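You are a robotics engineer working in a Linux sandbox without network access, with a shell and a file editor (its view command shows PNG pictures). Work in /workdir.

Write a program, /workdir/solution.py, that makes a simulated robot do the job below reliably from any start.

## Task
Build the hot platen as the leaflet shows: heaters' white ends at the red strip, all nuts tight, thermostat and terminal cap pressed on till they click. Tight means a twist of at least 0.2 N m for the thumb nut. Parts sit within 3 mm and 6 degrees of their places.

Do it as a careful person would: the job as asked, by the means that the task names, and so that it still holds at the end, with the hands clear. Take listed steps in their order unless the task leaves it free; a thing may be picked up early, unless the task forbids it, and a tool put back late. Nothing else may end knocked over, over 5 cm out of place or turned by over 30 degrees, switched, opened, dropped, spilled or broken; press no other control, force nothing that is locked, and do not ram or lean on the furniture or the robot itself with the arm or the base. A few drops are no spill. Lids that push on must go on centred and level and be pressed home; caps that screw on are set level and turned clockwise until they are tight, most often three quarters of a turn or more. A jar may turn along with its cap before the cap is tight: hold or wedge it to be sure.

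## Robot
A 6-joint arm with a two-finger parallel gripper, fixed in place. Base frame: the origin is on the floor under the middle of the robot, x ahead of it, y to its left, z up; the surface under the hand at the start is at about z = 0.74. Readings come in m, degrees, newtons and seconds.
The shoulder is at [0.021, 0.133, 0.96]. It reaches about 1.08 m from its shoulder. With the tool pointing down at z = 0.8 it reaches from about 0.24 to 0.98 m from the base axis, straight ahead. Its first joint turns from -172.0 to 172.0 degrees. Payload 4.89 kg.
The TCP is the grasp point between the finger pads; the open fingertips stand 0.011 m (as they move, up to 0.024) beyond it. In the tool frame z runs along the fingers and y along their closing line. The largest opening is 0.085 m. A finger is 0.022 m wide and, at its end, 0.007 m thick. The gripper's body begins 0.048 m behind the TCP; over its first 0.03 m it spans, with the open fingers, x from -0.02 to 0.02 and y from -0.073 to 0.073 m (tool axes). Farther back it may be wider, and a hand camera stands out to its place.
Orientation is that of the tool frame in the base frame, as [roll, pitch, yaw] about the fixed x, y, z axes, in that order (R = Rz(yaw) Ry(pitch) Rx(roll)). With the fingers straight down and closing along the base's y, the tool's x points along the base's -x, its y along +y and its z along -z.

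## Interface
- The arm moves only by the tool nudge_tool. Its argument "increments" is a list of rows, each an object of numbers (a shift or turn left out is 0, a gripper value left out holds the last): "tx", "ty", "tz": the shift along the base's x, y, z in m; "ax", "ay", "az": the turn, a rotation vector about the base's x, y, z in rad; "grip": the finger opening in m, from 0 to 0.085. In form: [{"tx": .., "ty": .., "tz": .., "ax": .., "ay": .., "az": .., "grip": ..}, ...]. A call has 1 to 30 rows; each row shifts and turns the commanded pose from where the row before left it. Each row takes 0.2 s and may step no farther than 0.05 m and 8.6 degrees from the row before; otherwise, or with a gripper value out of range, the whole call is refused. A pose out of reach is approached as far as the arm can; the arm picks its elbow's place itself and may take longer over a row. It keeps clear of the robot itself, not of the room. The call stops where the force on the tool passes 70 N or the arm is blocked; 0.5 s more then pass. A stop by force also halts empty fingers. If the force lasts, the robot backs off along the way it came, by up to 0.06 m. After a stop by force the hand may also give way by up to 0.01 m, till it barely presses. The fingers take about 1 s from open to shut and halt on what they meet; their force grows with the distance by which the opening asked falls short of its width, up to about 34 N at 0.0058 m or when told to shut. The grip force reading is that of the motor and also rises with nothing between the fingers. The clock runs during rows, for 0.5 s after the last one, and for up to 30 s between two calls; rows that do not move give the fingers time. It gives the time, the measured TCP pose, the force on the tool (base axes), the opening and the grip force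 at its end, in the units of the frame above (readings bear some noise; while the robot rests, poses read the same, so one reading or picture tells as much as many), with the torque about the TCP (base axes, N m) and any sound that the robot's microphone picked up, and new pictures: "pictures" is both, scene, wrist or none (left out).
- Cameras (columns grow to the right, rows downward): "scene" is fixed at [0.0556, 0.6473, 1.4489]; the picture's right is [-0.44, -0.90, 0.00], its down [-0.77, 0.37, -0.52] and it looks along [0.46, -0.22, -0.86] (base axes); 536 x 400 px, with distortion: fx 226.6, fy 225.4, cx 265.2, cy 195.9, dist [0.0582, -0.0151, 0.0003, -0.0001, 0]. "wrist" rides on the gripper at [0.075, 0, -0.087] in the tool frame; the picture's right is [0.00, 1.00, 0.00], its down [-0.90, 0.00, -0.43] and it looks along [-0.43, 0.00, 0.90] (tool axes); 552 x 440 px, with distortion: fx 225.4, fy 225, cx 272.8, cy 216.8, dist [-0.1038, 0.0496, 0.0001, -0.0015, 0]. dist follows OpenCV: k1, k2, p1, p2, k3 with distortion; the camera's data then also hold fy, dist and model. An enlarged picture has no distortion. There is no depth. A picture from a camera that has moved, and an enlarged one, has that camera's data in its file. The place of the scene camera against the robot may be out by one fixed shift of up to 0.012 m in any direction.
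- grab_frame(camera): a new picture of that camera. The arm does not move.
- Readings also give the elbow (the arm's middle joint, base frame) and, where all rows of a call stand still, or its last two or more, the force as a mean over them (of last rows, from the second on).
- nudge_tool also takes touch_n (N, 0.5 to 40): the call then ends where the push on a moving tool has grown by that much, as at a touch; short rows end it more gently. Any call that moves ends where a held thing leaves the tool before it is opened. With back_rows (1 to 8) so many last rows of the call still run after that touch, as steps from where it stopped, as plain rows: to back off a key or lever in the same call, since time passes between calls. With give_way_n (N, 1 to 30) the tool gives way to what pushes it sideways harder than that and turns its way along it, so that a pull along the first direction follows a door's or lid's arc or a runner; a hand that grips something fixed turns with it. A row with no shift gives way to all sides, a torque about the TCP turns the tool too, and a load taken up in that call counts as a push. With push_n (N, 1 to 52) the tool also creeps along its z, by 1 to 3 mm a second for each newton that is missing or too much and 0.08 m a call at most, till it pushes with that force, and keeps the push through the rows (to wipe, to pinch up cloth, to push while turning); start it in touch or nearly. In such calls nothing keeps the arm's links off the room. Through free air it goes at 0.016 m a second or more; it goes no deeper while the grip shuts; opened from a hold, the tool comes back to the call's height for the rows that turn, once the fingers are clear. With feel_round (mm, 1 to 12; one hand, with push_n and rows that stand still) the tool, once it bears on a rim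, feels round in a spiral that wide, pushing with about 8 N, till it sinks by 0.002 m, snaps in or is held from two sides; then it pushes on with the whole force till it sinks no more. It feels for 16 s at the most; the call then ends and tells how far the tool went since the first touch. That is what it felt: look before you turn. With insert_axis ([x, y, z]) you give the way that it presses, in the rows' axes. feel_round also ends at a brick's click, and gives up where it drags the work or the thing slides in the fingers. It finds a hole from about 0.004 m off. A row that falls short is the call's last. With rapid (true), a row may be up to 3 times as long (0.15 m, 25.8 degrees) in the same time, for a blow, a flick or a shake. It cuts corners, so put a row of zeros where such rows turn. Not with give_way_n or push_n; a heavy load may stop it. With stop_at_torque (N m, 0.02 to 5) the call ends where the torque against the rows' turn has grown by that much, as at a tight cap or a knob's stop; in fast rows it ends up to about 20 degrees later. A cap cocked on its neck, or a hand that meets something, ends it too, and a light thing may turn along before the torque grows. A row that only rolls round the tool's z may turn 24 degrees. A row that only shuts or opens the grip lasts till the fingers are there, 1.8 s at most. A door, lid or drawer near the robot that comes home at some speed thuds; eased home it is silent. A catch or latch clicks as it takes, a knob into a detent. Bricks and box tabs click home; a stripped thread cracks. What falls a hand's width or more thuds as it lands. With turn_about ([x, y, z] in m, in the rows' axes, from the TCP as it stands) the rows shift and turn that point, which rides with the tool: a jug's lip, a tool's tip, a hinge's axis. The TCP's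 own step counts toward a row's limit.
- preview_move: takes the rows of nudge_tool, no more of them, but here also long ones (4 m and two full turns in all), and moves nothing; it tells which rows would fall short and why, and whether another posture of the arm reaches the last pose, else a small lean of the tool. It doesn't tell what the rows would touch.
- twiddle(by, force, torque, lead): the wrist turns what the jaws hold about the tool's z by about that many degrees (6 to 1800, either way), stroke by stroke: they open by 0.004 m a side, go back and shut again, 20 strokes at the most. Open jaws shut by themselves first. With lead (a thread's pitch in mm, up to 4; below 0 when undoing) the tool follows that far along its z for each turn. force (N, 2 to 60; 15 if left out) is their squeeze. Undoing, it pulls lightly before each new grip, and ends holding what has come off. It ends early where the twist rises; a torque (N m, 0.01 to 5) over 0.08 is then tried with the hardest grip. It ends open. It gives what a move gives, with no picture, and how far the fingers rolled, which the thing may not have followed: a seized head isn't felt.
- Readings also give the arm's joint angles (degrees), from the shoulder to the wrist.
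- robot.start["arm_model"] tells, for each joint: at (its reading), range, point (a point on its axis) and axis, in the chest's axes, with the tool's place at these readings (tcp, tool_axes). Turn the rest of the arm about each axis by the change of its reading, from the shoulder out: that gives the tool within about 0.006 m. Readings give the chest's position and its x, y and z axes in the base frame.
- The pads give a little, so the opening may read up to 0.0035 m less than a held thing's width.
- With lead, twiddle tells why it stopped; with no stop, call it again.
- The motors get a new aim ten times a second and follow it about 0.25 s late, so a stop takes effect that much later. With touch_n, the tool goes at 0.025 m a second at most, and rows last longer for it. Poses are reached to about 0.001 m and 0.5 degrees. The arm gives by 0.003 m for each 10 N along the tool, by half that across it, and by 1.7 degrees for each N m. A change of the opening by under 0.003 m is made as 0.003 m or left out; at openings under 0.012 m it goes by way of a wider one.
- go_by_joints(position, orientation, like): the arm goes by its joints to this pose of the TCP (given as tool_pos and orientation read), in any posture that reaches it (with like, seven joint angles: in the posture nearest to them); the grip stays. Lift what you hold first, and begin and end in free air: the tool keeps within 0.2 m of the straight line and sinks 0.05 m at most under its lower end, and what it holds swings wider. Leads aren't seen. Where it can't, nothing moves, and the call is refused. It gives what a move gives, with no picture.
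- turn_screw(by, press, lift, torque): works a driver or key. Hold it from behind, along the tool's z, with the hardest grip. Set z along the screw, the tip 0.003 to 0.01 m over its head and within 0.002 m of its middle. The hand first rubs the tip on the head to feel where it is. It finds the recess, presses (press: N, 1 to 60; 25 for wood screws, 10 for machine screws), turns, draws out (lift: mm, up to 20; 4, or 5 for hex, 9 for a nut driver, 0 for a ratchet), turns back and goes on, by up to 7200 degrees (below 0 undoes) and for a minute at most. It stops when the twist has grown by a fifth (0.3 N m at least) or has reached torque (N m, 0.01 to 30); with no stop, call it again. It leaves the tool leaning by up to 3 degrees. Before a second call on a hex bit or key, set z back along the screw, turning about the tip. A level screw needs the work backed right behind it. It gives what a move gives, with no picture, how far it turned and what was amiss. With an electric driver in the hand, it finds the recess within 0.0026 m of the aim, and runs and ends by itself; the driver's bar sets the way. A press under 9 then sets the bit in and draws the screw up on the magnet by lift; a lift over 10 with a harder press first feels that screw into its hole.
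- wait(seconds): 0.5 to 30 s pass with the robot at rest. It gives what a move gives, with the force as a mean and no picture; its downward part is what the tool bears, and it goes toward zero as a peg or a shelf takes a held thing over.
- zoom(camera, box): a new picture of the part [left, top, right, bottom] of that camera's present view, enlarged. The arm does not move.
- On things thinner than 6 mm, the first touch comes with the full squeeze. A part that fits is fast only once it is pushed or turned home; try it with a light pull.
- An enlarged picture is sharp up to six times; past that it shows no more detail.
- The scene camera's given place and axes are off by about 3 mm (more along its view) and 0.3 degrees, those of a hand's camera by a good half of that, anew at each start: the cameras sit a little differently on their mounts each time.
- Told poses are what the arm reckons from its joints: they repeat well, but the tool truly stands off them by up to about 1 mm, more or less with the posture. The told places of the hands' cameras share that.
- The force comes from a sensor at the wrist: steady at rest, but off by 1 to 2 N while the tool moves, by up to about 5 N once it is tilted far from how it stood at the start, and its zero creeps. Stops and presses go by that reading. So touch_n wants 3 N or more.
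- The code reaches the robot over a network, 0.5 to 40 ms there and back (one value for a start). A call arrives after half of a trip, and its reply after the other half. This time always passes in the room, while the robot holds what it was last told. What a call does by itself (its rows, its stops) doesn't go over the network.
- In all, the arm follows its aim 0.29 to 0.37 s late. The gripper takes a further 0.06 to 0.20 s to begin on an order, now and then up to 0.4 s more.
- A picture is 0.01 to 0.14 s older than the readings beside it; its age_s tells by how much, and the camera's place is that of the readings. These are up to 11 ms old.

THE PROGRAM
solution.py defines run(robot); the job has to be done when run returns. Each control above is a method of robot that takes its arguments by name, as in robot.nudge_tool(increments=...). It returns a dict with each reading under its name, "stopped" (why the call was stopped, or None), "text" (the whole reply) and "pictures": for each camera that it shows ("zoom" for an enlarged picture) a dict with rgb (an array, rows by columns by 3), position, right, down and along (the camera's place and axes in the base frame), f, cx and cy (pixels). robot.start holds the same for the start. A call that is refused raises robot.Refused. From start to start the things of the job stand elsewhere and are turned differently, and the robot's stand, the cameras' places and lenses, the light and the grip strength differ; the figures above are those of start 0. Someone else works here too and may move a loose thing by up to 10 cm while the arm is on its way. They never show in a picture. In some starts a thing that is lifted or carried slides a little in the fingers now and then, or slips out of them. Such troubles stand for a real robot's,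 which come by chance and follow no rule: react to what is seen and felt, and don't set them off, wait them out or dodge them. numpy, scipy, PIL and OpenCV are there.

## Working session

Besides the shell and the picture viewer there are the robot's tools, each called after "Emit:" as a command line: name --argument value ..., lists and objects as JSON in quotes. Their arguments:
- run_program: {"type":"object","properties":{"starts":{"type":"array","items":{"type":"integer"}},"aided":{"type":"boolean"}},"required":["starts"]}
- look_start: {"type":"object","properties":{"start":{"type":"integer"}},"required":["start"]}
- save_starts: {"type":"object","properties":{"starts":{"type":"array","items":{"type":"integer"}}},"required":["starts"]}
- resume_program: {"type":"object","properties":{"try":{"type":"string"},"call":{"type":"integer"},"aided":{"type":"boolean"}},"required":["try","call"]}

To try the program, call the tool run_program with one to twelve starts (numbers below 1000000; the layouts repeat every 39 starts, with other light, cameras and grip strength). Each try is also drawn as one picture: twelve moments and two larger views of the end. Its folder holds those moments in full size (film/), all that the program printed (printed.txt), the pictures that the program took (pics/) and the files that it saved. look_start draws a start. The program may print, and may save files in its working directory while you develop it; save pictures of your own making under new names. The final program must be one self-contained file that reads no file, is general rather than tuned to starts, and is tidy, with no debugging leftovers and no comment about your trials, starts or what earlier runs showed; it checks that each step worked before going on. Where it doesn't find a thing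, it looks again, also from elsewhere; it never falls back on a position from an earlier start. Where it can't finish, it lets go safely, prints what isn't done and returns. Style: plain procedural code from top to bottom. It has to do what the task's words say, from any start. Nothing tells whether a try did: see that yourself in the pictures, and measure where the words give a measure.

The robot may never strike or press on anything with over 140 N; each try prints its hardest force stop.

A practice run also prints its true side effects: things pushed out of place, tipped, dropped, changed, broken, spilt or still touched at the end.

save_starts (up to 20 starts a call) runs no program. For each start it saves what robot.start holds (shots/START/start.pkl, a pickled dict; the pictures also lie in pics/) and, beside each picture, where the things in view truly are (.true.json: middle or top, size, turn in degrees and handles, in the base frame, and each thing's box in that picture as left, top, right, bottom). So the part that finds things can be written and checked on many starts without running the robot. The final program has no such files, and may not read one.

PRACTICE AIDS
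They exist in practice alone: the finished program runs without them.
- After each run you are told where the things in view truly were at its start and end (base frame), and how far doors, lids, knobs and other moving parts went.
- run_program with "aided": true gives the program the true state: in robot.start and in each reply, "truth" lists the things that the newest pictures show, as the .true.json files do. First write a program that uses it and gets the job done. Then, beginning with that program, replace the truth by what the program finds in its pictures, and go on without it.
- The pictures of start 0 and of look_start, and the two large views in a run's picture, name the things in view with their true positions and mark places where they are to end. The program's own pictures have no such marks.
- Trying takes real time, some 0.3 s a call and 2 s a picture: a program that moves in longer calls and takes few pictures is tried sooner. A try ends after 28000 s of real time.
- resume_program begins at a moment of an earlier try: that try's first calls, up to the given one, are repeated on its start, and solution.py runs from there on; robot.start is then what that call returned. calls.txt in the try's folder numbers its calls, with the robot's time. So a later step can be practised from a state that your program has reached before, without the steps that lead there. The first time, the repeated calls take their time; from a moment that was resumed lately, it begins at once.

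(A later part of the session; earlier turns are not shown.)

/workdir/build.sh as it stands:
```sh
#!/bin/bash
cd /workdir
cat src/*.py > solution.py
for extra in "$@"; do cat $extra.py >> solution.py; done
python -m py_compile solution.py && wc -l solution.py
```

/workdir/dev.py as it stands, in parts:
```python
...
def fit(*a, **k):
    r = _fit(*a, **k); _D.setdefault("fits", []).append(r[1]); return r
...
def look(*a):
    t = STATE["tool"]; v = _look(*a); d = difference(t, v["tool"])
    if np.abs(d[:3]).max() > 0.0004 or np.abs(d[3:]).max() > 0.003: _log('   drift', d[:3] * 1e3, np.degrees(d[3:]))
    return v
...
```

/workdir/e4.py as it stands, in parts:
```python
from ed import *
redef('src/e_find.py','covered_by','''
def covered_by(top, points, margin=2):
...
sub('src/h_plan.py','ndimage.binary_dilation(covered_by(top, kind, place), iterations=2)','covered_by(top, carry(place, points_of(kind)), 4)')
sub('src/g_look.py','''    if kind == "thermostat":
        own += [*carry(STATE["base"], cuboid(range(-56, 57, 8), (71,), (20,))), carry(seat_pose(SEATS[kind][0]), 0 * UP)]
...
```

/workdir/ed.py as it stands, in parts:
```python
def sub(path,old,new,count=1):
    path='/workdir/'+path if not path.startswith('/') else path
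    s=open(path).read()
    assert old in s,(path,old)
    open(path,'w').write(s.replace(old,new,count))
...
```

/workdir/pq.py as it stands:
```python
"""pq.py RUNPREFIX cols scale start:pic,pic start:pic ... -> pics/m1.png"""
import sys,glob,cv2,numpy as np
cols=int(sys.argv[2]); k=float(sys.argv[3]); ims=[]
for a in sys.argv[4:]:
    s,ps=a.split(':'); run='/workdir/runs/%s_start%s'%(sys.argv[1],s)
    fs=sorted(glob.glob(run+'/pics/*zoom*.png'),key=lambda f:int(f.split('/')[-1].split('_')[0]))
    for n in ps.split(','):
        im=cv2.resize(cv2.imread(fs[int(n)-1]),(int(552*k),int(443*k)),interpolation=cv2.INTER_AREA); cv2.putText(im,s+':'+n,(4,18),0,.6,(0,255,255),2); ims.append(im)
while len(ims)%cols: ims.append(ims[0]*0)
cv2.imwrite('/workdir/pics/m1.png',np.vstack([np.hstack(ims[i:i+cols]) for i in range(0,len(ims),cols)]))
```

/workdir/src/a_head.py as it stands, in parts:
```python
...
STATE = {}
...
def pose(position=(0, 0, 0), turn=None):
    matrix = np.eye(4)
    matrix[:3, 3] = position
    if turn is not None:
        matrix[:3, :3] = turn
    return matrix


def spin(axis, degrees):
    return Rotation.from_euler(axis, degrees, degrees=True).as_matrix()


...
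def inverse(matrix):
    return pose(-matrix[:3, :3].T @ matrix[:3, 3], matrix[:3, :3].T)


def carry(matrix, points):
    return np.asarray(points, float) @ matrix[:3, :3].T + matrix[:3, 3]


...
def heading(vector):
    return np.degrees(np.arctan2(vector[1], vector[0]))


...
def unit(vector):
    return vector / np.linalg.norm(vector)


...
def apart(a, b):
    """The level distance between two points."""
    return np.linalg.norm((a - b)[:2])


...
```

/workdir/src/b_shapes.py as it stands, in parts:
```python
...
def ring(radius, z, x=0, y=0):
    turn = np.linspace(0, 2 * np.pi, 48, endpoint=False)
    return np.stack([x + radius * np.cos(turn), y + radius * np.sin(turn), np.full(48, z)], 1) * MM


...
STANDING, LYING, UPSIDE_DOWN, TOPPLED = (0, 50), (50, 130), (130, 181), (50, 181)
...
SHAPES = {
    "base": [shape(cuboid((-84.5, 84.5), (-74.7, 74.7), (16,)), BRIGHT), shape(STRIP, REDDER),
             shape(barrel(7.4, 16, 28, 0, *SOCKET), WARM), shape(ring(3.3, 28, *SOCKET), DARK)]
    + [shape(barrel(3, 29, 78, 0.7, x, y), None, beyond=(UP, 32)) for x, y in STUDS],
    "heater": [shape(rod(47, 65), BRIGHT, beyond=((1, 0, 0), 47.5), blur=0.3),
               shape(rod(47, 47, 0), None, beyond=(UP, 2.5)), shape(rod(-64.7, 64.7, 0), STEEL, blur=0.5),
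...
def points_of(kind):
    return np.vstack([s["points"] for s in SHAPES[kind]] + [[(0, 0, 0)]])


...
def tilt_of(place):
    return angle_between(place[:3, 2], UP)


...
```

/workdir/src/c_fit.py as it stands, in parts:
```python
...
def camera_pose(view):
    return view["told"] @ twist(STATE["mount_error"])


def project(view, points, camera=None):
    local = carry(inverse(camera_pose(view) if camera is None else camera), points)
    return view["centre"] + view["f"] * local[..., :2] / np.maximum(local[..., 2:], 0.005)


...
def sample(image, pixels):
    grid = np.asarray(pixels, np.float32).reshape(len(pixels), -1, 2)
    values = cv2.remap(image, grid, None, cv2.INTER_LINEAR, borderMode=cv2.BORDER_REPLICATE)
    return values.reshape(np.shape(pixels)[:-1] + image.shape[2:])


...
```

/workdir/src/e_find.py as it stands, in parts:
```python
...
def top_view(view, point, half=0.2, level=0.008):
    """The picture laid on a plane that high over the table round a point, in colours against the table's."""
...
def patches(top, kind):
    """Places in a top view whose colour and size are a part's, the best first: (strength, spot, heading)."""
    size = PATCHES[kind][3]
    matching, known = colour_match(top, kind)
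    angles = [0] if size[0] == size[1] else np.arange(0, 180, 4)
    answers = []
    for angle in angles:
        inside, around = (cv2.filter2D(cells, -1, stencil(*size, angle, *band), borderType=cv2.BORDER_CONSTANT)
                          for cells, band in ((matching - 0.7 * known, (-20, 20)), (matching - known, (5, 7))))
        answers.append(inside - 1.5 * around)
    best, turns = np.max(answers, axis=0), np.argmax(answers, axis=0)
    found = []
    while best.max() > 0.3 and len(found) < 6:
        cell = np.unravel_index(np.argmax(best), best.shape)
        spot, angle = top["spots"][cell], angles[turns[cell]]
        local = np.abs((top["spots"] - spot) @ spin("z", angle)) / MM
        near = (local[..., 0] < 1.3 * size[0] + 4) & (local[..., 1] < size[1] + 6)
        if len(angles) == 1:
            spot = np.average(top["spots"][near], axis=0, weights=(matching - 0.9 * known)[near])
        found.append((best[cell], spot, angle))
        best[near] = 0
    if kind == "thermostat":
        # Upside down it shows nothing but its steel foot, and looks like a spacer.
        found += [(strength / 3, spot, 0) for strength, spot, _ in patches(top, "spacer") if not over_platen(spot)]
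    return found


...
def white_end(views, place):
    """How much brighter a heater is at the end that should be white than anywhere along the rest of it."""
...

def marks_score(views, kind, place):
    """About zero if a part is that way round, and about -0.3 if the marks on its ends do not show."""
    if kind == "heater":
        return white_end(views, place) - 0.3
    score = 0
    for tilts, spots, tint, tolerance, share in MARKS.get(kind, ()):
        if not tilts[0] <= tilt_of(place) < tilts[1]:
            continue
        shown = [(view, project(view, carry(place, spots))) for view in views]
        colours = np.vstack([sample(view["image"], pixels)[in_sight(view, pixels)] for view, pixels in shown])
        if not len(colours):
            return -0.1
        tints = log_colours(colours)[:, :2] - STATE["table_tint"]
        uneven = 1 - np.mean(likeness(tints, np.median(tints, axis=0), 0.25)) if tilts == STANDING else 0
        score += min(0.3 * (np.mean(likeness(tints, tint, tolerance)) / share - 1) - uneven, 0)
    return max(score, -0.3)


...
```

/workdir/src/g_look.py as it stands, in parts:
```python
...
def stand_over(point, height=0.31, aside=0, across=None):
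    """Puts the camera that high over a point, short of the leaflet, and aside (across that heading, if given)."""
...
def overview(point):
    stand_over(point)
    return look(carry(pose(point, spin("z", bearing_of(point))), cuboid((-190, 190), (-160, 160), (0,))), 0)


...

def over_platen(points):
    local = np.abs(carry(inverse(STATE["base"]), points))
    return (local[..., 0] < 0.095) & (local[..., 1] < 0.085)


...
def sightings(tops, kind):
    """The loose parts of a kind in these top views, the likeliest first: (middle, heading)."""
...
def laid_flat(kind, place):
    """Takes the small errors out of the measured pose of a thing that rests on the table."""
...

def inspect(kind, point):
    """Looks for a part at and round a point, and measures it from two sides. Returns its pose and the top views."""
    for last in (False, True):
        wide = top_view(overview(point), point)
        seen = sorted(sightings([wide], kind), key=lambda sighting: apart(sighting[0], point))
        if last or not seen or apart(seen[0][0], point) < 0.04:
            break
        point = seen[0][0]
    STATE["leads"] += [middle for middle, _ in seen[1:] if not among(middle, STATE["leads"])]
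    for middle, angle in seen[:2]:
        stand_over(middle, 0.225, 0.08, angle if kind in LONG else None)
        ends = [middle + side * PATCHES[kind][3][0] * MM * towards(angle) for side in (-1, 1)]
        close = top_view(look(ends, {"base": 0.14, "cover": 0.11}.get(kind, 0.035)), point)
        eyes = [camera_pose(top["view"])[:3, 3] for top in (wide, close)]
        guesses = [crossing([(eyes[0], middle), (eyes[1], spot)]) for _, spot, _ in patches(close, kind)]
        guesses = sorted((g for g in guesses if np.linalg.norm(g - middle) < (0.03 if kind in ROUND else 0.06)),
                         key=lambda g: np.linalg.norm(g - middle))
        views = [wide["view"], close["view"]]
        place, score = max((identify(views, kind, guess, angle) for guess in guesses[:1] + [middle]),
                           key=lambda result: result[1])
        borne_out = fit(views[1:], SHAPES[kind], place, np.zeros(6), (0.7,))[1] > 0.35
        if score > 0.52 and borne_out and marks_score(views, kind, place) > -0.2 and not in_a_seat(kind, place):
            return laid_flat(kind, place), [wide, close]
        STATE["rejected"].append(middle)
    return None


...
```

```bash
cd /workdir && head -40 runs/024_start12/log.txt | cut -c1-220; ls runs/024_start12/pics | head -8; python pq.py 024 3 0.8 12:1,2,3,4,5,6
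```

```text
  1326 c2 p0   . wait {'seconds': 0.5} [572.6 449.4 950.6] F [-0.7, -0.9, 0.3] [-0.58, -0.62, 0.34] 0.0853   
  1326 c2 p0 sightings () cap -> () 
  1326 c2 p0 > inspect cap [662 335 740]
  1329 c4 p1  sightings ({}) cap -> (([680 283 752],0),([496 212 752],0)) 
  1331 c6 p2  sightings ({}) cap -> (([680 283 752],0)) 
  1335 c10 p3  identify ([680.2 283.2 743.1 -0.2 -0.1 0. ],1)
  1335 c10 p3  identify ([680.2 283.2 743.1 -0.2 -0.1 0. ],1)
  1335 c10 p3 inspect  -> ([680.2 283.2 740. 0. 0. 0. ],({},{})) 
  1335 c10 p3 > add_part cap [680.2 283.2 740. 0. 0. 0. ] ({},{})
  1335 c10 p3  plan_grasp  -> (1.21,[ 680.2 283.2 769.2 -180.  0. -165. ],0,[ 569.1 528.6 842. -180. -0. -150. ]) 
  1343 c14 p4   refit  -> ([681.4 283.3 740.2 -0. 0. 0.2],1) 
  1348 c17 p4  take  -> [ 0.2 0. 29.3 180. -0.2 180. ] 
  1351 c19 p5   measure_held [ 0.4 0.1 29. 180. -0.4 -180. ] d[-0.3 0.1 0.3 -0. 0.1 -0. ] best 0.97 of 2
  1351 c20 p6   track_base [ 0.1 -0. -0. 0. -0. 0.1] best 0.95 of 1
  1351 c21 p7   aim_at [-0.1 -0.1 0. 0. 0. -0. ] best 0.78 of 1
  1353 c22 p7  line_up  -> ([ 0.4 0.1 29. 180. -0.4 -180. ],[ 569.3 528.6 841.9 180.  0.4 -150. ]) 
  1353 c22 p7  start [ 0.2 -0.1 13.3 179.8 0.4 -150.2]
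  1354 c23 p7     . nudge_tool {'touch_n': 4} [ 0.6 -0.5  9.7] F [-0.8, -0.6, 0.7]  0.0241   stopped in row 6: the force on the tool changed by as much as was asked; th
  1356 c24 p7     . nudge_tool {'touch_n': 5} [ 0.6 -0.5  9.7] F [-0.6, -0.6, 0.2]  0.0241   stopped in row 3: the force on the tool changed by as much as was asked; th
  1357 c25 p7     . nudge_tool {'push_n': 5} [ 0.7 -0.5  9.7] F [-1.5, -1.3, 4.9] [-1.43, -1.08, 4.35] 0.0241   
  1375 c27 p7     . nudge_tool {'push_n': 8, 'feel_round': 1.5} [ 0.1 -1.   9.7] F [1.8, -1.2, 9.2] [-0.85, -1.11, 7.96] 0.0241   
  1377 c29 p7     . nudge_tool {'touch_n': 5} [-1.8 -0.4  9.6] F [-0.7, -0.9, 0.4]  0.0241   stopped in row 3: the force on the tool changed by as much as was asked; th
  1378 c30 p7     . nudge_tool {'push_n': 5} [-1.6 -0.4  9.6] F [-1.3, -0.8, 4.1] [-1.46, -1.11, 4.38] 0.0241   
  1396 c32 p7     . nudge_tool {'push_n': 8, 'feel_round': 3} [-3.7 -2.8  9.4] F [1.4, -2.6, 8.5] [-0.59, -1.04, 7.95] 0.0241   
  1398 c34 p7     . nudge_tool {'touch_n': 5} [-4.1 -2.3  9.4] F [-0.6, -0.5, 1.1]  0.0241   stopped in row 3: the force on the tool changed by as much as was asked; th
  1399 c35 p7     . nudge_tool {'push_n': 8} [-4.7 -2.1  9.6] F [0.4, -0.9, 8.0] [0.28, -0.66, 6.54] 0.0241   
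  1417 c37 p7     . nudge_tool {'push_n': 8, 'feel_round': 1.5} [-5.2 -2.4  9.6] F [0.7, -3.2, 9.3] [-0.75, -0.91, 8.0] 0.0241   
  1419 c39 p7     . nudge_tool {'touch_n': 5} [-6.  -1.6  9.7] F [-0.6, -0.5, 0.9]  0.0241   stopped in row 3: the force on the tool changed by as much as was asked; th
  1421 c40 p7     . nudge_tool {'push_n': 16} [-5.5 -1.3  9.6] F [-3.0, -2.0, 16.0] [-3.07, -2.22, 14.01] 0.0241   
  1422 c42 p7  lower  -> False 
  1425 c45 p8      drift [ 0.15 -0.1   0.43] [-0.01 -0.09  0.06]
  1425 c45 p8   measure_held [ 0.6 0.1 28.8 180. -0.5 -180. ] d[-0.2 0. 0.2 -0. 0.1 -0. ] best 0.94 of 2
  1425 c46 p9   track_base [ 0. 0.2 -0. 0. -0. -0.2] best 0.94 of 1
  1425 c47 p10   aim_at [-0.1 0. 0. -0. 0. -0. ] best 0.76 of 1
  1428 c49 p10  line_up  -> ([ 0.6 0.1 28.8 180. -0.5 -180. ],[ 569.8 528.7 841.6 180.  0.5 -150. ]) 
  1428 c49 p10  start [ -0.1 0.3 13.2 180.  0.4 -149.9]
  1430 c50 p10     . nudge_tool {'touch_n': 4} [-0.1 -0.1 10. ] F [-0.6, -0.3, 0.8]  0.0241   stopped in row 6: the force on the tool changed by as much as was asked; th
  1431 c51 p10     . nudge_tool {'touch_n': 5} [-0.1 -0.1 10. ] F [-0.6, -0.7, 0.4]  0.0241   stopped in row 3: the force on the tool changed by as much as was asked; th
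  1432 c52 p10     . nudge_tool {'push_n': 5} [-0.1 -0.   9.9] F [-1.0, -1.1, 4.7] [-0.99, -0.87, 3.91] 0.0241   
  1450 c54 p10     . nudge_tool {'push_n': 8, 'feel_round': 1.5} [-0.9 -0.  10.1] F [0.4, -2.3, 7.6] [-0.96, -0.9, 7.99] 0.0227   
1008_zoom.json
1008_zoom.png
1009_zoom.json
1009_zoom.png
1010_zoom.json
1010_zoom.png
1044_zoom.json
1044_zoom.png
```

View /workdir/pics/m1.png

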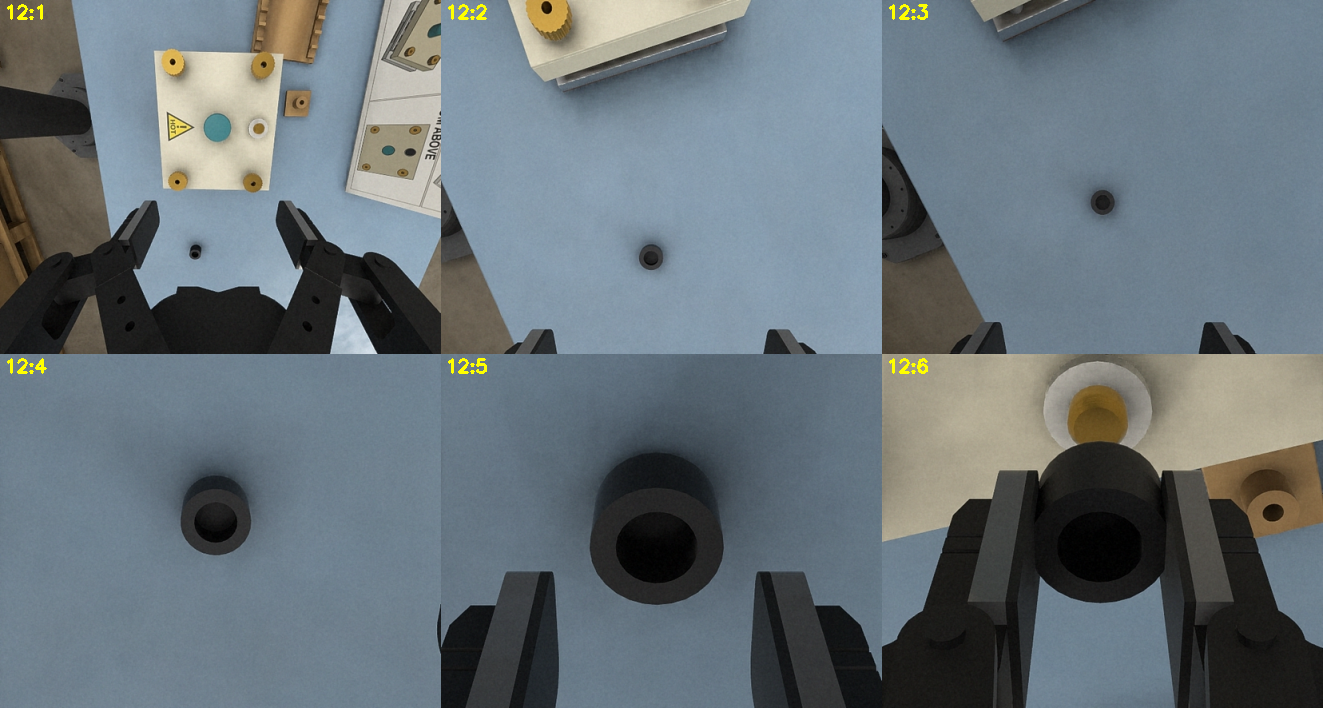

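```bash
cd /workdir && cat ed.py && cat > e5.py <<'EOF'
from ed import *
sub('src/e_find.py','''def marks_score(views, kind, place):''','''def open_end(views, place):
    """How much darker than its rim a cap is inside the end that should be open, or not so at the other end."""
    steps = []
    for view, (z, outward) in product(views, ((0, -1), (18, 1))):
        if outward * unit(carry(inverse(place), camera_pose(view)[:3, 3]))[2] > 0.3:
            rim, bore = (np.median(sample(view["image"], project(view, carry(place, ring(r, z))))) for r in (9, 5.5))
            steps.append(outward * (0.2 - np.log((rim + 4) / (bore + 4))))
    return np.clip(np.mean(steps or [0]), -0.3, 0)


def marks_score(views, kind, place):''')
sub('src/e_find.py','''        return white_end(views, place) - 0.3
''','''        return white_end(views, place) - 0.3
    if kind == "cap":
        return open_end(views, place)
''')
sub('src/g_look.py','''def inspect(kind, point):''','''def turned_by_its_bore(place):
    """Looks along a lying cap to tell which of its ends is open. Returns its pose."""
    stand_over(place[:3, 3], 0.2, 0.13, heading(place[:3, 2]) + 90)
    view = look(carry(place, points_of("cap")), 0.01)
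    ways = [fit([view], SHAPES["cap"], way, (2, 2, 2, 5, 5, 0))[0]
            for way in (place, place @ pose([0, 0, 0.018], spin("x", 180)))]
    return max(ways, key=lambda way: open_end([view], way))


def inspect(kind, point):''')
sub('src/g_look.py','''            return laid_flat(kind, place), [wide, close]
''','''            if kind == "cap" and LYING[0] < tilt_of(place) < LYING[1]:
                place = turned_by_its_bore(place)
            return laid_flat(kind, place), [wide, close]
''')
EOF
python e5.py && python mkres.py 022_start12 250
```

```text
def sub(path,old,new,count=1):
    path='/workdir/'+path if not path.startswith('/') else path
    s=open(path).read()
    assert old in s,(path,old)
    open(path,'w').write(s.replace(old,new,count))
def redef(path,name,new):
    """replace top-level function `name` by text `new`"""
    import re
    path='/workdir/'+path
    s=open(path).read()
    m=re.search(r'^def %s\(.*?(?=^\S|\Z)'%name,s,re.S|re.M) 
    start=s.index('def %s('%name) if s.startswith('def %s('%name) else s.index('\ndef %s('%name)+1
    n=re.search(r'\n\n\n(?=\S)',s[start:])
    end=start+n.start()+1 if n else len(s)
    open(path,'w').write(s[:start]+new.strip('\n')+'\n'+s[end:] if new.strip() else s[:start]+s[end+2:])
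1789 solution.py
call 871 cap [0.662 0.335 0.74 ]
```

Emit:
resume_program --try "022_start12" --call 871

```text
start 12: the program ran to its end; ended at 1470 s after 93 calls; force stops 0; side effects: none; picture: runs/025_start12/film.png
truly, at the start (base frame, m): cartridge heater middle [0.421, 0.722, 0.758], turned 132.0 degrees; cartridge heater middle [0.345, 0.769, 0.758], turned -70.0 degrees; cartridge heater middle [0.484, 0.683, 0.758], turned -47.0 degrees; cartridge heater middle [0.509, 0.656, 0.758], turned -47.0 degrees; heat sensor middle [0.738, 0.506, 0.754], turned -131.0 degrees; copper clamp bar middle [0.407, 0.407, 0.745], turned 149.0 degrees; insulating block middle [0.323, 0.759, 0.746], turned 49.0 degrees; copper clamp bar middle [0.325, 0.591, 0.745], turned 107.0 degrees; insulating block middle [0.235, 0.799, 0.746], turned 48.0 degrees; platen cover middle [0.888, 0.317, 0.767], turned 166.0 degrees; white spacer middle [0.62, 0.673, 0.747], turned 86.0 degrees; white spacer middle [0.587, 0.378, 0.747], turned 171.0 degrees; white spacer middle [0.635, 0.285, 0.747], turned 128.0 degrees; white spacer middle [0.762, 0.16, 0.747], turned 61.0 degrees; safety thermostat middle [0.675, 0.514, 0.749], turned -3.0 degrees; terminal cap middle [0.71, 0.238, 0.749], turned -95.0 degrees
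truly, at the end (base frame, m): platen cover middle [0.53, 0.49, 0.808], turned -45.0 degrees; terminal cap middle [0.569, 0.528, 0.823], turned -66.0 degrees; thumb nut middle [0.443, 0.503, 0.821], turned -88.0 degrees; thumb nut middle [0.544, 0.401, 0.821], turned 152.0 degrees; thumb nut middle [0.516, 0.576, 0.821], turned 6.0 degrees; thumb nut middle [0.618, 0.474, 0.821], turned -27.0 degrees; heater plate middle [0.53, 0.488, 0.78], turned -45.0 degrees; sensor stand middle [0.595, 0.613, 0.75], turned -44.0 degrees; heater stand middle [0.475, 0.696, 0.749], turned -51.0 degrees; leaflet middle [0.698, 0.799, 0.873], turned -43.0 degrees
[]
```

```bash
cd /workdir && python sm.py 025 300; python sm.py 022_start2 300 | tail -8;  python sm.py 022_start10 300 | tail -3; python mkres.py 022_start2 121
```

```text
== 025_start12 1470 c93 p23 END 20 | []
  1335s p3 cap NO: <tilt179 z18> c43.6 set_down
  1384s p10 cap NO: <tilt89 z11> set_down
== 022_start2 729 c475 p194 END 4 | Not done: thermostat (1), sensor (1), bar (2), block (2), spacer (4), cover (1), nut (4), cap (1)
    75s p22 heater ok: slid[2,-1,0,0,-3,0] s0.83@p24
   238s p53 heater NO: n42 n44 n46 n47 n50 cinf cinf touch8@c153 shove
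   268s p58 heater NO: cinf touch7@c169 TAKEFAIL@p61
   397s p98 heater NO: n65 n68 n69 n70 n71 n73 n74 n76 n78 n80 SURVEY@p80 cinf cinf touch8@c253 shove
   429s p103 heater NO: cinf set_down
   507s p116 thermostat NO: [DROP platen]
  end: thermostat n121 n123 n126 n128 SURVEY@p128 n146 n149 n152 n153 SURVEY@p153 n186 n188 n189 n191 n193 n194
== 022_start10 500 c342 p143 END 4 | Not done: thermostat (1), sensor (1), bar (2), block (2), spacer (4), cover (1), nut (4), cap (1)
   245s p54 thermostat NO: [DROP platen]
  end: thermostat n60 n62 n64 n65 n67 n68 n70 SURVEY@p70 n93 n96 n97 n99 n101 SURVEY@p101 n138 n140 n141 n143
1789 solution.py
call 322 thermostat [0.593 0.496 0.74 ]
```

Emit:
resume_program --try "022_start2" --call 322

```text
start 2: the program ran to its end; ended at 618 s after 66 calls; force stops 0; side effects: none; picture: runs/026_start2/film.png
truly, at the start (base frame, m): cartridge heater middle [0.345, 0.748, 0.757], turned -71.0 degrees; cartridge heater middle [0.414, 0.683, 0.758], turned -47.0 degrees; cartridge heater middle [0.439, 0.657, 0.758], turned -47.0 degrees; cartridge heater middle [0.478, 0.565, 0.746], turned 135.0 degrees; heat sensor middle [0.801, 0.473, 0.754], turned 162.0 degrees; copper clamp bar middle [0.334, 0.505, 0.745], turned 149.0 degrees; insulating block middle [0.315, 0.758, 0.746], turned 43.0 degrees; copper clamp bar middle [0.33, 0.604, 0.745], turned -52.0 degrees; insulating block middle [0.163, 0.805, 0.746], turned -162.0 degrees; platen cover middle [0.819, 0.236, 0.767], turned -41.0 degrees; white spacer middle [0.556, 0.723, 0.747], turned -8.0 degrees; white spacer middle [0.418, 0.397, 0.747], turned -76.0 degrees; white spacer middle [0.618, 0.253, 0.747], turned -97.0 degrees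; white spacer middle [0.642, 0.388, 0.747], turned 47.0 degrees; safety thermostat middle [0.72, 0.486, 0.749], turned 69.0 degrees; terminal cap middle [0.676, 0.189, 0.749], turned -50.0 degrees
truly, at the end (base frame, m): cartridge heater middle [0.495, 0.521, 0.762], turned -45.0 degrees; cartridge heater middle [0.564, 0.454, 0.762], turned -45.0 degrees; cartridge heater middle [0.543, 0.476, 0.762], turned -45.0 degrees; cartridge heater middle [0.518, 0.5, 0.762], turned -45.0 degrees; heat sensor middle [0.801, 0.473, 0.754], turned 162.0 degrees; copper clamp bar middle [0.334, 0.505, 0.745], turned 149.0 degrees; insulating block middle [0.315, 0.758, 0.746], turned 43.0 degrees; copper clamp bar middle [0.33, 0.604, 0.745], turned -52.0 degrees; insulating block middle [0.163, 0.805, 0.746], turned -162.0 degrees; platen cover middle [0.819, 0.236, 0.767], turned -41.0 degrees; white spacer middle [0.556, 0.723, 0.747], turned -8.0 degrees; white spacer middle [0.418, 0.397, 0.747], turned -76.0 degrees; white spacer middle [0.618, 0.253, 0.747], turned -97.0 degrees; white spacer middle [0.642, 0.388, 0.747], turned 47.0 degrees; safety thermostat middle [0.585, 0.551, 0.749], turned -40.0 degrees; terminal cap middle [0.676, 0.189, 0.749], turned -50.0 degrees
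[('thermostat', 1), ('sensor', 1), ('bar', 2), ('block', 2), ('spacer', 4), ('cover', 1), ('nut', 4), ('cap', 1)]
```

```bash
cd /workdir && python sm.py 026 300; head -20 runs/026_start2/log.txt | cut -c1-200;  python pq.py 026 3 0.8 2:1,2,3,4,5,6
```

```text
== 026_start2 618 c66 p32 END 4 | [('thermostat', 1), ('sensor', 1), ('bar', 2), ('block', 2), ('spacer', 4), ('cover', 1), ('nut', 4), ('cap', 1)]
  end: thermostat n3 n5 SURVEY@p5 n23 n25 n27 n30 n31 n32
   532 c2 p0   . wait {'seconds': 0.5} [571.7 445.6 950.2] F [0.4, 0.4, 0.5] [0.46, 0.67, 0.18] 0.0852   
   532 c2 p0 sightings () thermostat -> () 
   532 c2 p0 > inspect thermostat [593 496 740]
   534 c4 p1  sightings ({}) thermostat -> (([585 551 753],0),([641 388 753],0)) 
   537 c6 p2  sightings ({}) thermostat -> (([641 389 753],0)) 
   540 c8 p3     drift [ 0.5  -0.19 -0.03] [-0.02 -0.01  0.01]
   540 c8 p3  identify ([641. 387.9 757.2 179.2 -0.2 0. ],0.517)
   540 c8 p3  identify ([641. 387.8 739.9 0.1 -0. -0. ],0.359)
   540 c8 p3 inspect  -> None 
   540 c8 p3 > inspect thermostat [530 487 739]
   542 c10 p4  sightings ({}) thermostat -> (([586 552 753],0),([419 398 753],0)) 
   545 c12 p5  sightings ({}) thermostat -> () 
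   545 c12 p5 inspect  -> None 
   545 c12 p5 > survey (0.6,0.92) -3
   549 c14 p6     drift [ 0.44 -0.31 -0.24] [-0.11 -0.    0.01]
   552 c16 p7     drift [0.44 0.04 0.02] [-0.05 -0.06  0.03]
   556 c20 p9     drift [ 0.49  0.24 -0.03] [-0.01 -0.02  0.05]
   560 c24 p11     drift [-0.07  0.47 -0.19] [ 0.01 -0.08 -0.  ]
   562 c26 p12     drift [0.06 0.46 0.02] [ 0.06  0.01 -0.02]
   567 c30 p14     drift [-0.05  0.45 -0.21] [0.08 0.06 0.02]
```

View /workdir/pics/m1.png

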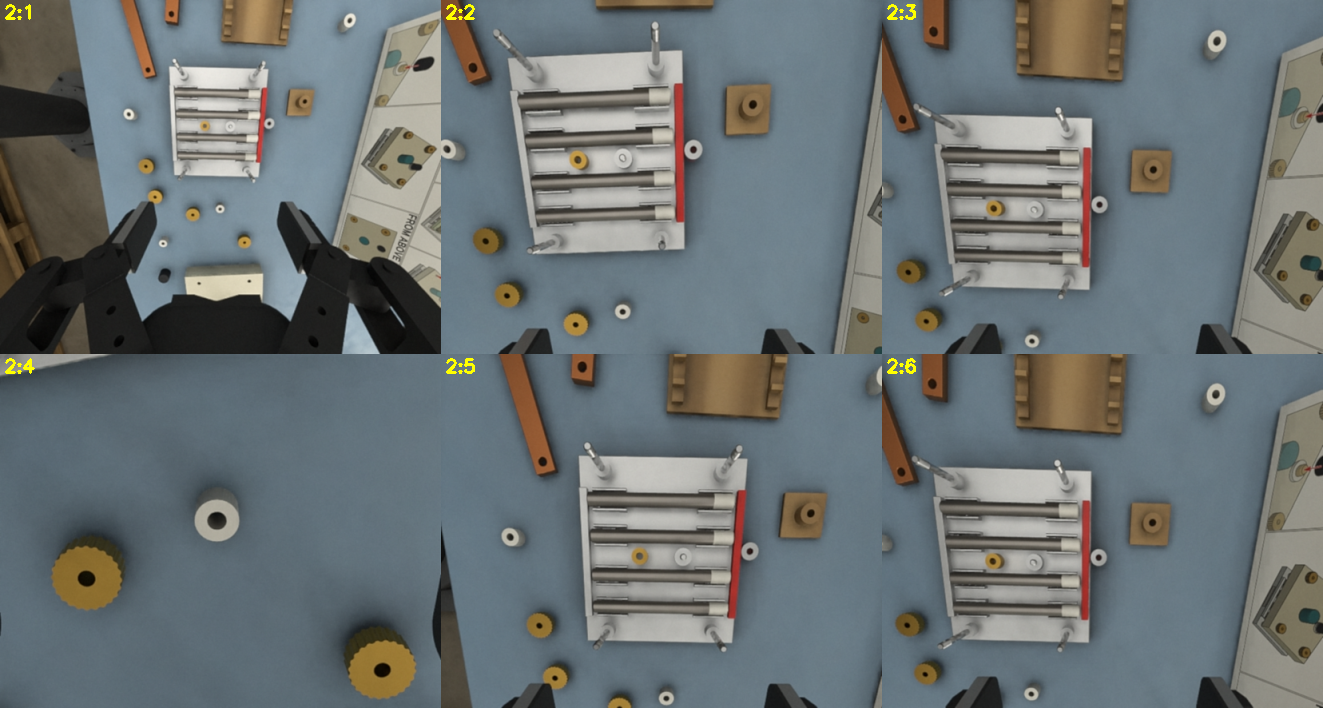

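```bash
cd /workdir && cat > e6.py <<'EOF'
from ed import *
sub('src/g_look.py','''    for last in (False, True):
        wide = top_view(overview(point), point)
        seen = sorted(sightings([wide], kind), key=lambda sighting: apart(sighting[0], point))
        if last or not seen or apart(seen[0][0], point) < 0.04:
            break
        point = seen[0][0]
''','''    def glance(centre):
        top = top_view(overview(centre), centre)
        return top, sorted(sightings([top], kind), key=lambda sighting: apart(sighting[0], centre))

    wide, seen = glance(point)
    if seen and apart(seen[0][0], point) > 0.04:
        point = seen[0][0]
        nearer, again = glance(point)
        shows = again and apart(again[0][0], point) < 0.04
        wide, seen = (nearer, again) if shows else (top_view(wide["view"], point), seen)
''')
sub('src/g_look.py','''def over_platen(points):
    local = np.abs(carry(inverse(STATE["base"]), points))
    return (local[..., 0] < 0.095) & (local[..., 1] < 0.085)''','''def over_platen(points, margin=0.01):
    local = np.abs(carry(inverse(STATE["base"]), points)) - margin
    return (local[..., 0] < 0.085) & (local[..., 1] < 0.075)''')
sub('src/e_find.py','if not over_platen(spot)]','if not over_platen(spot, 0)]')
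EOF
python e6.py && python mkres.py 022_start2 121
```

```text
1793 solution.py
call 322 thermostat [0.593 0.496 0.74 ]
```

Emit:
resume_program --try "022_start2" --call 322

```text
start 2: the program ran to its end; ended at 693 s after 107 calls; force stops 0; side effects: none; picture: runs/027_start2/film.png
truly, at the start (base frame, m): cartridge heater middle [0.345, 0.748, 0.757], turned -71.0 degrees; cartridge heater middle [0.414, 0.683, 0.758], turned -47.0 degrees; cartridge heater middle [0.439, 0.657, 0.758], turned -47.0 degrees; cartridge heater middle [0.478, 0.565, 0.746], turned 135.0 degrees; heat sensor middle [0.801, 0.473, 0.754], turned 162.0 degrees; copper clamp bar middle [0.334, 0.505, 0.745], turned 149.0 degrees; insulating block middle [0.315, 0.758, 0.746], turned 43.0 degrees; copper clamp bar middle [0.33, 0.604, 0.745], turned -52.0 degrees; insulating block middle [0.163, 0.805, 0.746], turned -162.0 degrees; platen cover middle [0.819, 0.236, 0.767], turned -41.0 degrees; white spacer middle [0.556, 0.723, 0.747], turned -8.0 degrees; white spacer middle [0.418, 0.397, 0.747], turned -76.0 degrees; white spacer middle [0.618, 0.253, 0.747], turned -97.0 degrees; white spacer middle [0.642, 0.388, 0.747], turned 47.0 degrees; safety thermostat middle [0.72, 0.486, 0.749], turned 69.0 degrees; terminal cap middle [0.676, 0.189, 0.749], turned -50.0 degrees
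truly, at the end (base frame, m): cartridge heater middle [0.495, 0.521, 0.762], turned -45.0 degrees; cartridge heater middle [0.564, 0.454, 0.762], turned -45.0 degrees; cartridge heater middle [0.543, 0.476, 0.762], turned -45.0 degrees; cartridge heater middle [0.518, 0.501, 0.762], turned -45.0 degrees; heat sensor middle [0.801, 0.473, 0.754], turned 162.0 degrees; copper clamp bar middle [0.334, 0.505, 0.745], turned 149.0 degrees; insulating block middle [0.315, 0.758, 0.746], turned 43.0 degrees; copper clamp bar middle [0.33, 0.604, 0.745], turned -52.0 degrees; insulating block middle [0.163, 0.805, 0.746], turned -162.0 degrees; platen cover middle [0.819, 0.236, 0.767], turned -41.0 degrees; white spacer middle [0.556, 0.723, 0.747], turned -8.0 degrees; white spacer middle [0.418, 0.397, 0.747], turned -76.0 degrees; white spacer middle [0.618, 0.253, 0.747], turned -97.0 degrees; white spacer middle [0.642, 0.388, 0.747], turned 47.0 degrees; safety thermostat middle [0.545, 0.502, 0.775], turned 114.0 degrees; terminal cap middle [0.676, 0.189, 0.749], turned -50.0 degrees
[('sensor', 1), ('bar', 2), ('block', 2), ('spacer', 4), ('cover', 1), ('nut', 4), ('cap', 1)]
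```

```bash
cd /workdir && python sm.py 027 300; python mkres.py 022_start10 60
```

```text
== 027_start2 693 c107 p35 END 5 | [('sensor', 1), ('bar', 2), ('block', 2), ('spacer', 4), ('cover', 1), ('nut', 4), ('cap', 1)]
   540s p3 thermostat NO: <tilt179 z18> c75.6 set_down
   576s p9 thermostat NO: <tilt179 z18> c46.9 set_down
   617s p15 thermostat NO: <tilt91 z8> set_down
1793 solution.py
call 167 thermostat [0.664 0.528 0.74 ]
```

Emit:
resume_program --try "022_start10" --call 167

```text
start 10: the program ran to its end; ended at 309 s after 30 calls; force stops 0; side effects: none; picture: runs/028_start10/film.png
truly, at the start (base frame, m): cartridge heater middle [0.461, 0.751, 0.758], turned -44.0 degrees; cartridge heater middle [0.487, 0.726, 0.758], turned -44.0 degrees; cartridge heater middle [0.513, 0.701, 0.758], turned -44.0 degrees; cartridge heater middle [0.539, 0.676, 0.758], turned -44.0 degrees; heat sensor middle [0.714, 0.622, 0.754], turned 2.0 degrees; copper clamp bar middle [0.382, 0.549, 0.745], turned 25.0 degrees; insulating block middle [0.356, 0.782, 0.746], turned 46.0 degrees; copper clamp bar middle [0.453, 0.948, 0.745], turned -22.0 degrees; insulating block middle [0.213, 0.759, 0.746], turned 56.0 degrees; platen cover middle [0.927, 0.325, 0.767], turned -177.0 degrees; white spacer middle [0.736, 0.405, 0.747], turned -35.0 degrees; white spacer middle [0.766, 0.445, 0.747], turned 129.0 degrees; white spacer middle [0.453, 0.419, 0.747], turned 135.0 degrees; white spacer middle [0.745, 0.595, 0.747], turned -106.0 degrees; safety thermostat middle [0.794, 0.515, 0.749], turned 143.0 degrees; terminal cap middle [0.708, 0.245, 0.749], turned 6.0 degrees
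truly, at the end (base frame, m): cartridge heater middle [0.6, 0.489, 0.762], turned -45.0 degrees; cartridge heater middle [0.578, 0.51, 0.762], turned -45.0 degrees; cartridge heater middle [0.553, 0.535, 0.762], turned -45.0 degrees; cartridge heater middle [0.533, 0.557, 0.762], turned -45.0 degrees; heat sensor middle [0.714, 0.622, 0.754], turned 2.0 degrees; copper clamp bar middle [0.382, 0.549, 0.745], turned 25.0 degrees; insulating block middle [0.356, 0.782, 0.746], turned 46.0 degrees; copper clamp bar middle [0.453, 0.948, 0.745], turned -22.0 degrees; insulating block middle [0.213, 0.759, 0.746], turned 56.0 degrees; platen cover middle [0.927, 0.325, 0.767], turned -177.0 degrees; white spacer middle [0.736, 0.405, 0.747], turned -35.0 degrees; white spacer middle [0.766, 0.445, 0.747], turned 129.0 degrees; white spacer middle [0.453, 0.419, 0.747], turned 135.0 degrees; safety thermostat middle [0.58, 0.537, 0.775], turned 113.0 degrees; terminal cap middle [0.708, 0.245, 0.749], turned 6.0 degrees; thumb nut middle [0.543, 0.354, 0.747], turned 178.0 degrees
[('sensor', 1), ('bar', 2), ('block', 2), ('spacer', 4), ('cover', 1), ('nut', 4), ('cap', 1)]
```

```bash
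cd /workdir && python sm.py 028 300; grep -v drift runs/028_start10/log.txt | head -20 | cut -c1-200;  python pq.py 028 3 0.8 10:2,3,4,5,6,7
```

```text
== 028_start10 309 c30 p7 END 5 | [('sensor', 1), ('bar', 2), ('block', 2), ('spacer', 4), ('cover', 1), ('nut', 4), ('cap', 1)]
   270 c2 p0   . wait {'seconds': 0.5} [607.5 483.1 950.3] F [0.9, 0.9, -0.4] [0.82, 0.88, -0.16] 0.0848   
   270 c2 p0 sightings () thermostat -> () 
   270 c2 p0 > inspect thermostat [664 528 740]
   272 c4 p1  sightings ({}) thermostat -> (([665 528 762],0),([735 406 753],0),([744 594 753],0),([765 446 753],0)) 
   275 c6 p2  identify ([664.6 527.1 756. 0.1 -0.1 -0. ],0.966)
   275 c6 p2  identify ([664.8 527. 755.4 0.1 -0.1 -0. ],0.966)
   275 c6 p2 inspect  -> ([664.6 527.1 756. 0.1 -0.1 -0. ],({},{})) 
   275 c6 p2 > add_part thermostat [664.6 527.1 756. 0.1 -0.1 -0. ] ({},{})
   275 c6 p2  plan_grasp  -> (4.35,[ 665.6 528.8 788.4 -180.  0. -120. ],0,[ 581. 538.7 798. -180. -0.1 -135.1]) 
   284 c10 p3   refit  -> ([664.1 527.2 756. 0.1 -0.1 -0. ],0.744) 
   289 c13 p3  take  -> [ 2.2 0. 32.6 180. -0.1 180. ] 
   294 c17 p4   measure_held [ 2.1 -0.4 32.6 -179.9 -0.1 -180. ] d[ 0. -0.4 0. 0.1 -0. -0. ] best 0.55 of 4
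   294 c18 p5   track_base [ 0.1 -0.1 -0. 0. -0. -0. ] best 0.86 of 1
   294 c18 p5   aim_at [0. 0. 0. 0. 0. 0.] best 0.00 of 0
   296 c19 p5  line_up  -> ([ 2.1 -0.4 32.6 -179.9 -0.1 -180. ],[ 580.8 538.8 798.2 -179.9 0.1 -135.1]) 
   296 c19 p5  start [ 0.2 -0.3 10.4 179.9 0.1 -135. ]
   299 c21 p5     . nudge_tool {'touch_n': 5} [ 0.2 -0.2  1.7] F [0.7, 0.4, 1.7]  0.0159   stopped in row 2: the force on the tool changed by as much as was asked; th
   299 c21 p5  lower  -> True 
   300 c22 p5    . nudge_tool {'push_n': 20} [0.5 0.2 1.5] F [-3.5, -3.0, 21.3] [-2.64, -2.27, 16.9] 0.0159   
   303 c24 p5    . nudge_tool {'push_n': 32} [ 0.7  0.6 -3.6] F [-3.4, -0.9, 26.8] [-3.07, -1.52, 22.4] 0.0159 snap  
```

View /workdir/pics/m1.png

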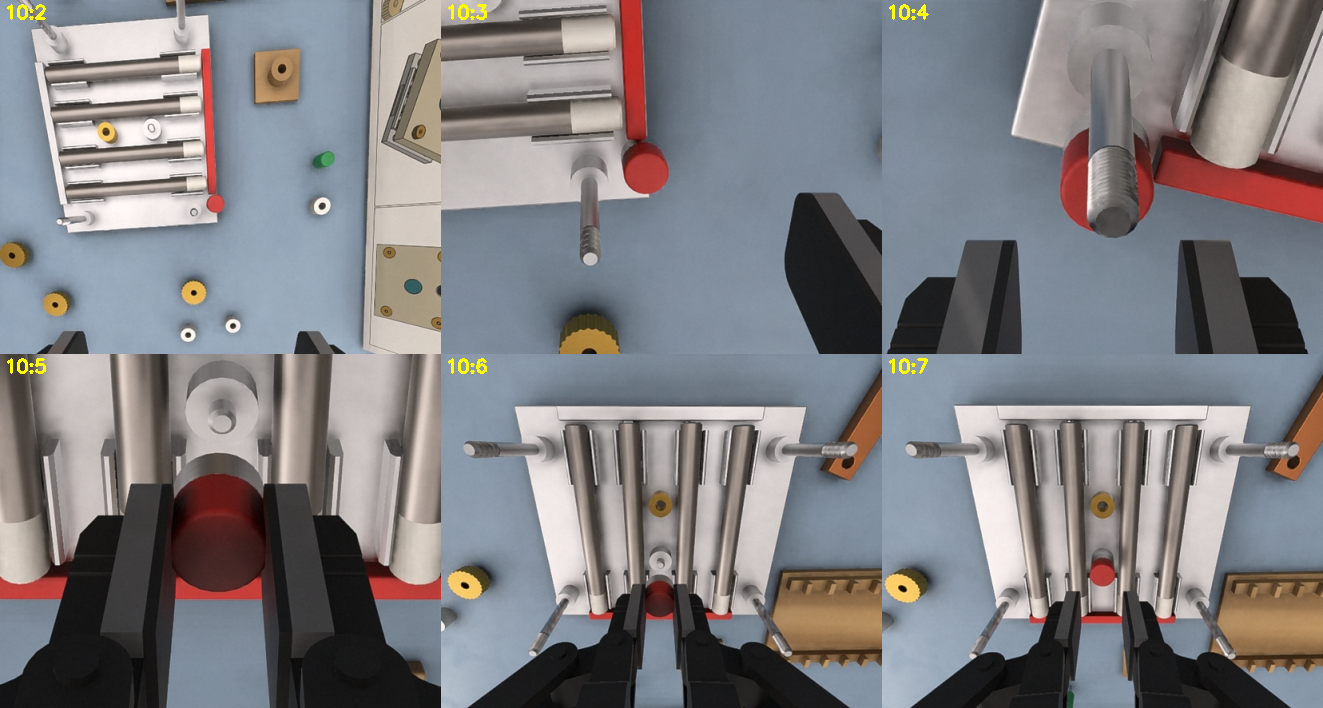

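```bash
cd /workdir && for s in 3 5 7 11; do python sm.py 022_start$s 260 | tail -6; done; python mkres.py 022_start3 140
```

```text
   203s p46 heater ok: n44
   351s p74 bar NO: [DROP platen]
   382s p78 bar ok: <tilt14 z17>
   511s p99 spacer NO: refit 0.00922@p100 TAKEFAIL@p100
   676s p137 cover NO: [DROP platen]
  end: cover n140 n141 n142 SURVEY@p142 n159 SURVEY@p159 n190
   138s p33 heater ok: err[-5,-2,1]@p33 <tilt0 z29> err[-3,-2,1]@p34
   482s p96 spacer NO: [DROP platen]
   513s p101 spacer NO: <tilt90 z8> c18.5 set_down
   620s p123 spacer NO: [DROP platen]
   651s p128 spacer ok: n126
  end: spacer n137 n138 n141 n143 n144 n145 n146 n147 SURVEY@p147 n164 n166 n168 n169 SURVEY@p169 n200 n201 n202 n203 n204 n205
   200s p46 heater ok: n44
   315s p67 bar NO: [DROP platen]
   345s p72 bar ok: <tilt13 z17>
   387s p79 bar NO: [DROP platen]
   608s p121 spacer NO: [DROP platen]
  end: spacer n135 n137 n138 n139 n140 SURVEY@p140 n157 n158 n159 n162 n163 SURVEY@p163 n191 n193 n195 n198 n199
   190s p43 heater ok: cr4
   311s p64 bar NO: [DROP platen]
   340s p69 bar ok: <tilt11 z20>
   377s p76 bar NO: refit 0.0@p77 TAKEFAIL@p77
   523s p102 spacer NO: [DROP platen]
  end: spacer n132 n133 n134 n135 n136 n137 n141 n142 n143 n146 n147 n150 SURVEY@p150 n167 n171 n173 n174 n176 n178 SURVEY@p178 n210 n211 n212 n214 n215
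1793 solution.py
call 437 cover [0.636 0.404 0.74 ]
```

Emit:
resume_program --try "022_start3" --call 437

```text
start 3: the program ran to its end; ended at 751 s after 40 calls; force stops 0; side effects: none; picture: runs/029_start3/film.png
truly, at the start (base frame, m): cartridge heater middle [0.519, 0.8, 0.746], turned -158.0 degrees; cartridge heater middle [0.472, 0.649, 0.758], turned -43.0 degrees; cartridge heater middle [0.498, 0.624, 0.758], turned -43.0 degrees; cartridge heater middle [0.524, 0.599, 0.758], turned -43.0 degrees; heat sensor middle [0.754, 0.519, 0.754], turned -33.0 degrees; copper clamp bar middle [0.277, 0.557, 0.745], turned 40.0 degrees; insulating block middle [0.332, 0.421, 0.746], turned 129.0 degrees; copper clamp bar middle [0.303, 0.707, 0.745], turned -134.0 degrees; insulating block middle [0.221, 0.806, 0.746], turned -159.0 degrees; platen cover middle [0.875, 0.242, 0.767], turned 37.0 degrees; white spacer middle [0.506, 0.318, 0.747], turned 87.0 degrees; white spacer middle [0.613, 0.315, 0.747], turned 172.0 degrees; white spacer middle [0.422, 0.422, 0.747], turned -100.0 degrees; white spacer middle [0.608, 0.266, 0.747], turned 98.0 degrees; safety thermostat middle [0.71, 0.502, 0.749], turned 86.0 degrees; terminal cap middle [0.701, 0.225, 0.749], turned -60.0 degrees
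truly, at the end (base frame, m): cartridge heater middle [0.533, 0.487, 0.762], turned -45.0 degrees; cartridge heater middle [0.579, 0.44, 0.762], turned -45.0 degrees; cartridge heater middle [0.553, 0.465, 0.762], turned -45.0 degrees; heat sensor middle [0.533, 0.227, 0.747], turned -6.0 degrees; insulating block middle [0.602, 0.49, 0.785], turned 135.0 degrees; insulating block middle [0.529, 0.416, 0.785], turned 135.0 degrees; platen cover middle [0.655, 0.377, 0.803], turned -44.0 degrees; white spacer middle [0.479, 0.466, 0.798], turned -168.0 degrees; white spacer middle [0.552, 0.541, 0.798], turned 158.0 degrees; safety thermostat middle [0.58, 0.467, 0.775], turned 86.0 degrees; terminal cap middle [0.701, 0.225, 0.749], turned -60.0 degrees; thumb nut middle [0.565, 0.304, 0.747], turned -147.0 degrees; thumb nut middle [0.678, 0.273, 0.747], turned 2.0 degrees; thumb nut middle [0.757, 0.345, 0.747], turned 115.0 degrees; heater plate middle [0.566, 0.453, 0.78], turned -45.0 degrees; sensor stand middle [0.633, 0.577, 0.75], turned -45.0 degrees
[('cover', 1), ('nut', 4), ('cap', 1)]
```

```bash
cd /workdir && python sm.py 029 300; grep -v drift runs/029_start3/log.txt | head -20 | cut -c1-200;  python pq.py 029 3 0.8 3:2,3,4,5,6,7
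```

```text
== 029_start3 751 c40 p19 END 14 | [('cover', 1), ('nut', 4), ('cap', 1)]
  end: cover n1 n2 SURVEY@p2 n19
   702 c2 p0   . wait {'seconds': 0.5} [605.4 408.6 951.2] F [-1.6, -0.7, -0.5] [-1.28, -0.89, -0.45] 0.0853   
   702 c2 p0 sightings () cover -> () 
   702 c2 p0 > inspect cover [636 404 740]
   704 c4 p1  sightings ({}) cover -> () 
   704 c4 p1 inspect  -> None 
   704 c4 p1 > inspect cover [566 453 740]
   707 c6 p2  sightings ({}) cover -> () 
   707 c6 p2 inspect  -> None 
   707 c6 p2 > survey (0.6,0.92) -3
   746 c38 p18 survey  -> None 
   746 c38 p18 sightings ({},{},{},{},{},{}) cover -> () 
   746 c38 p18 > inspect cover [566 453 740]
   751 c40 p19  sightings ({}) cover -> () 
   751 c40 p19 inspect  -> None 
   751 c40 p19 END 14
```

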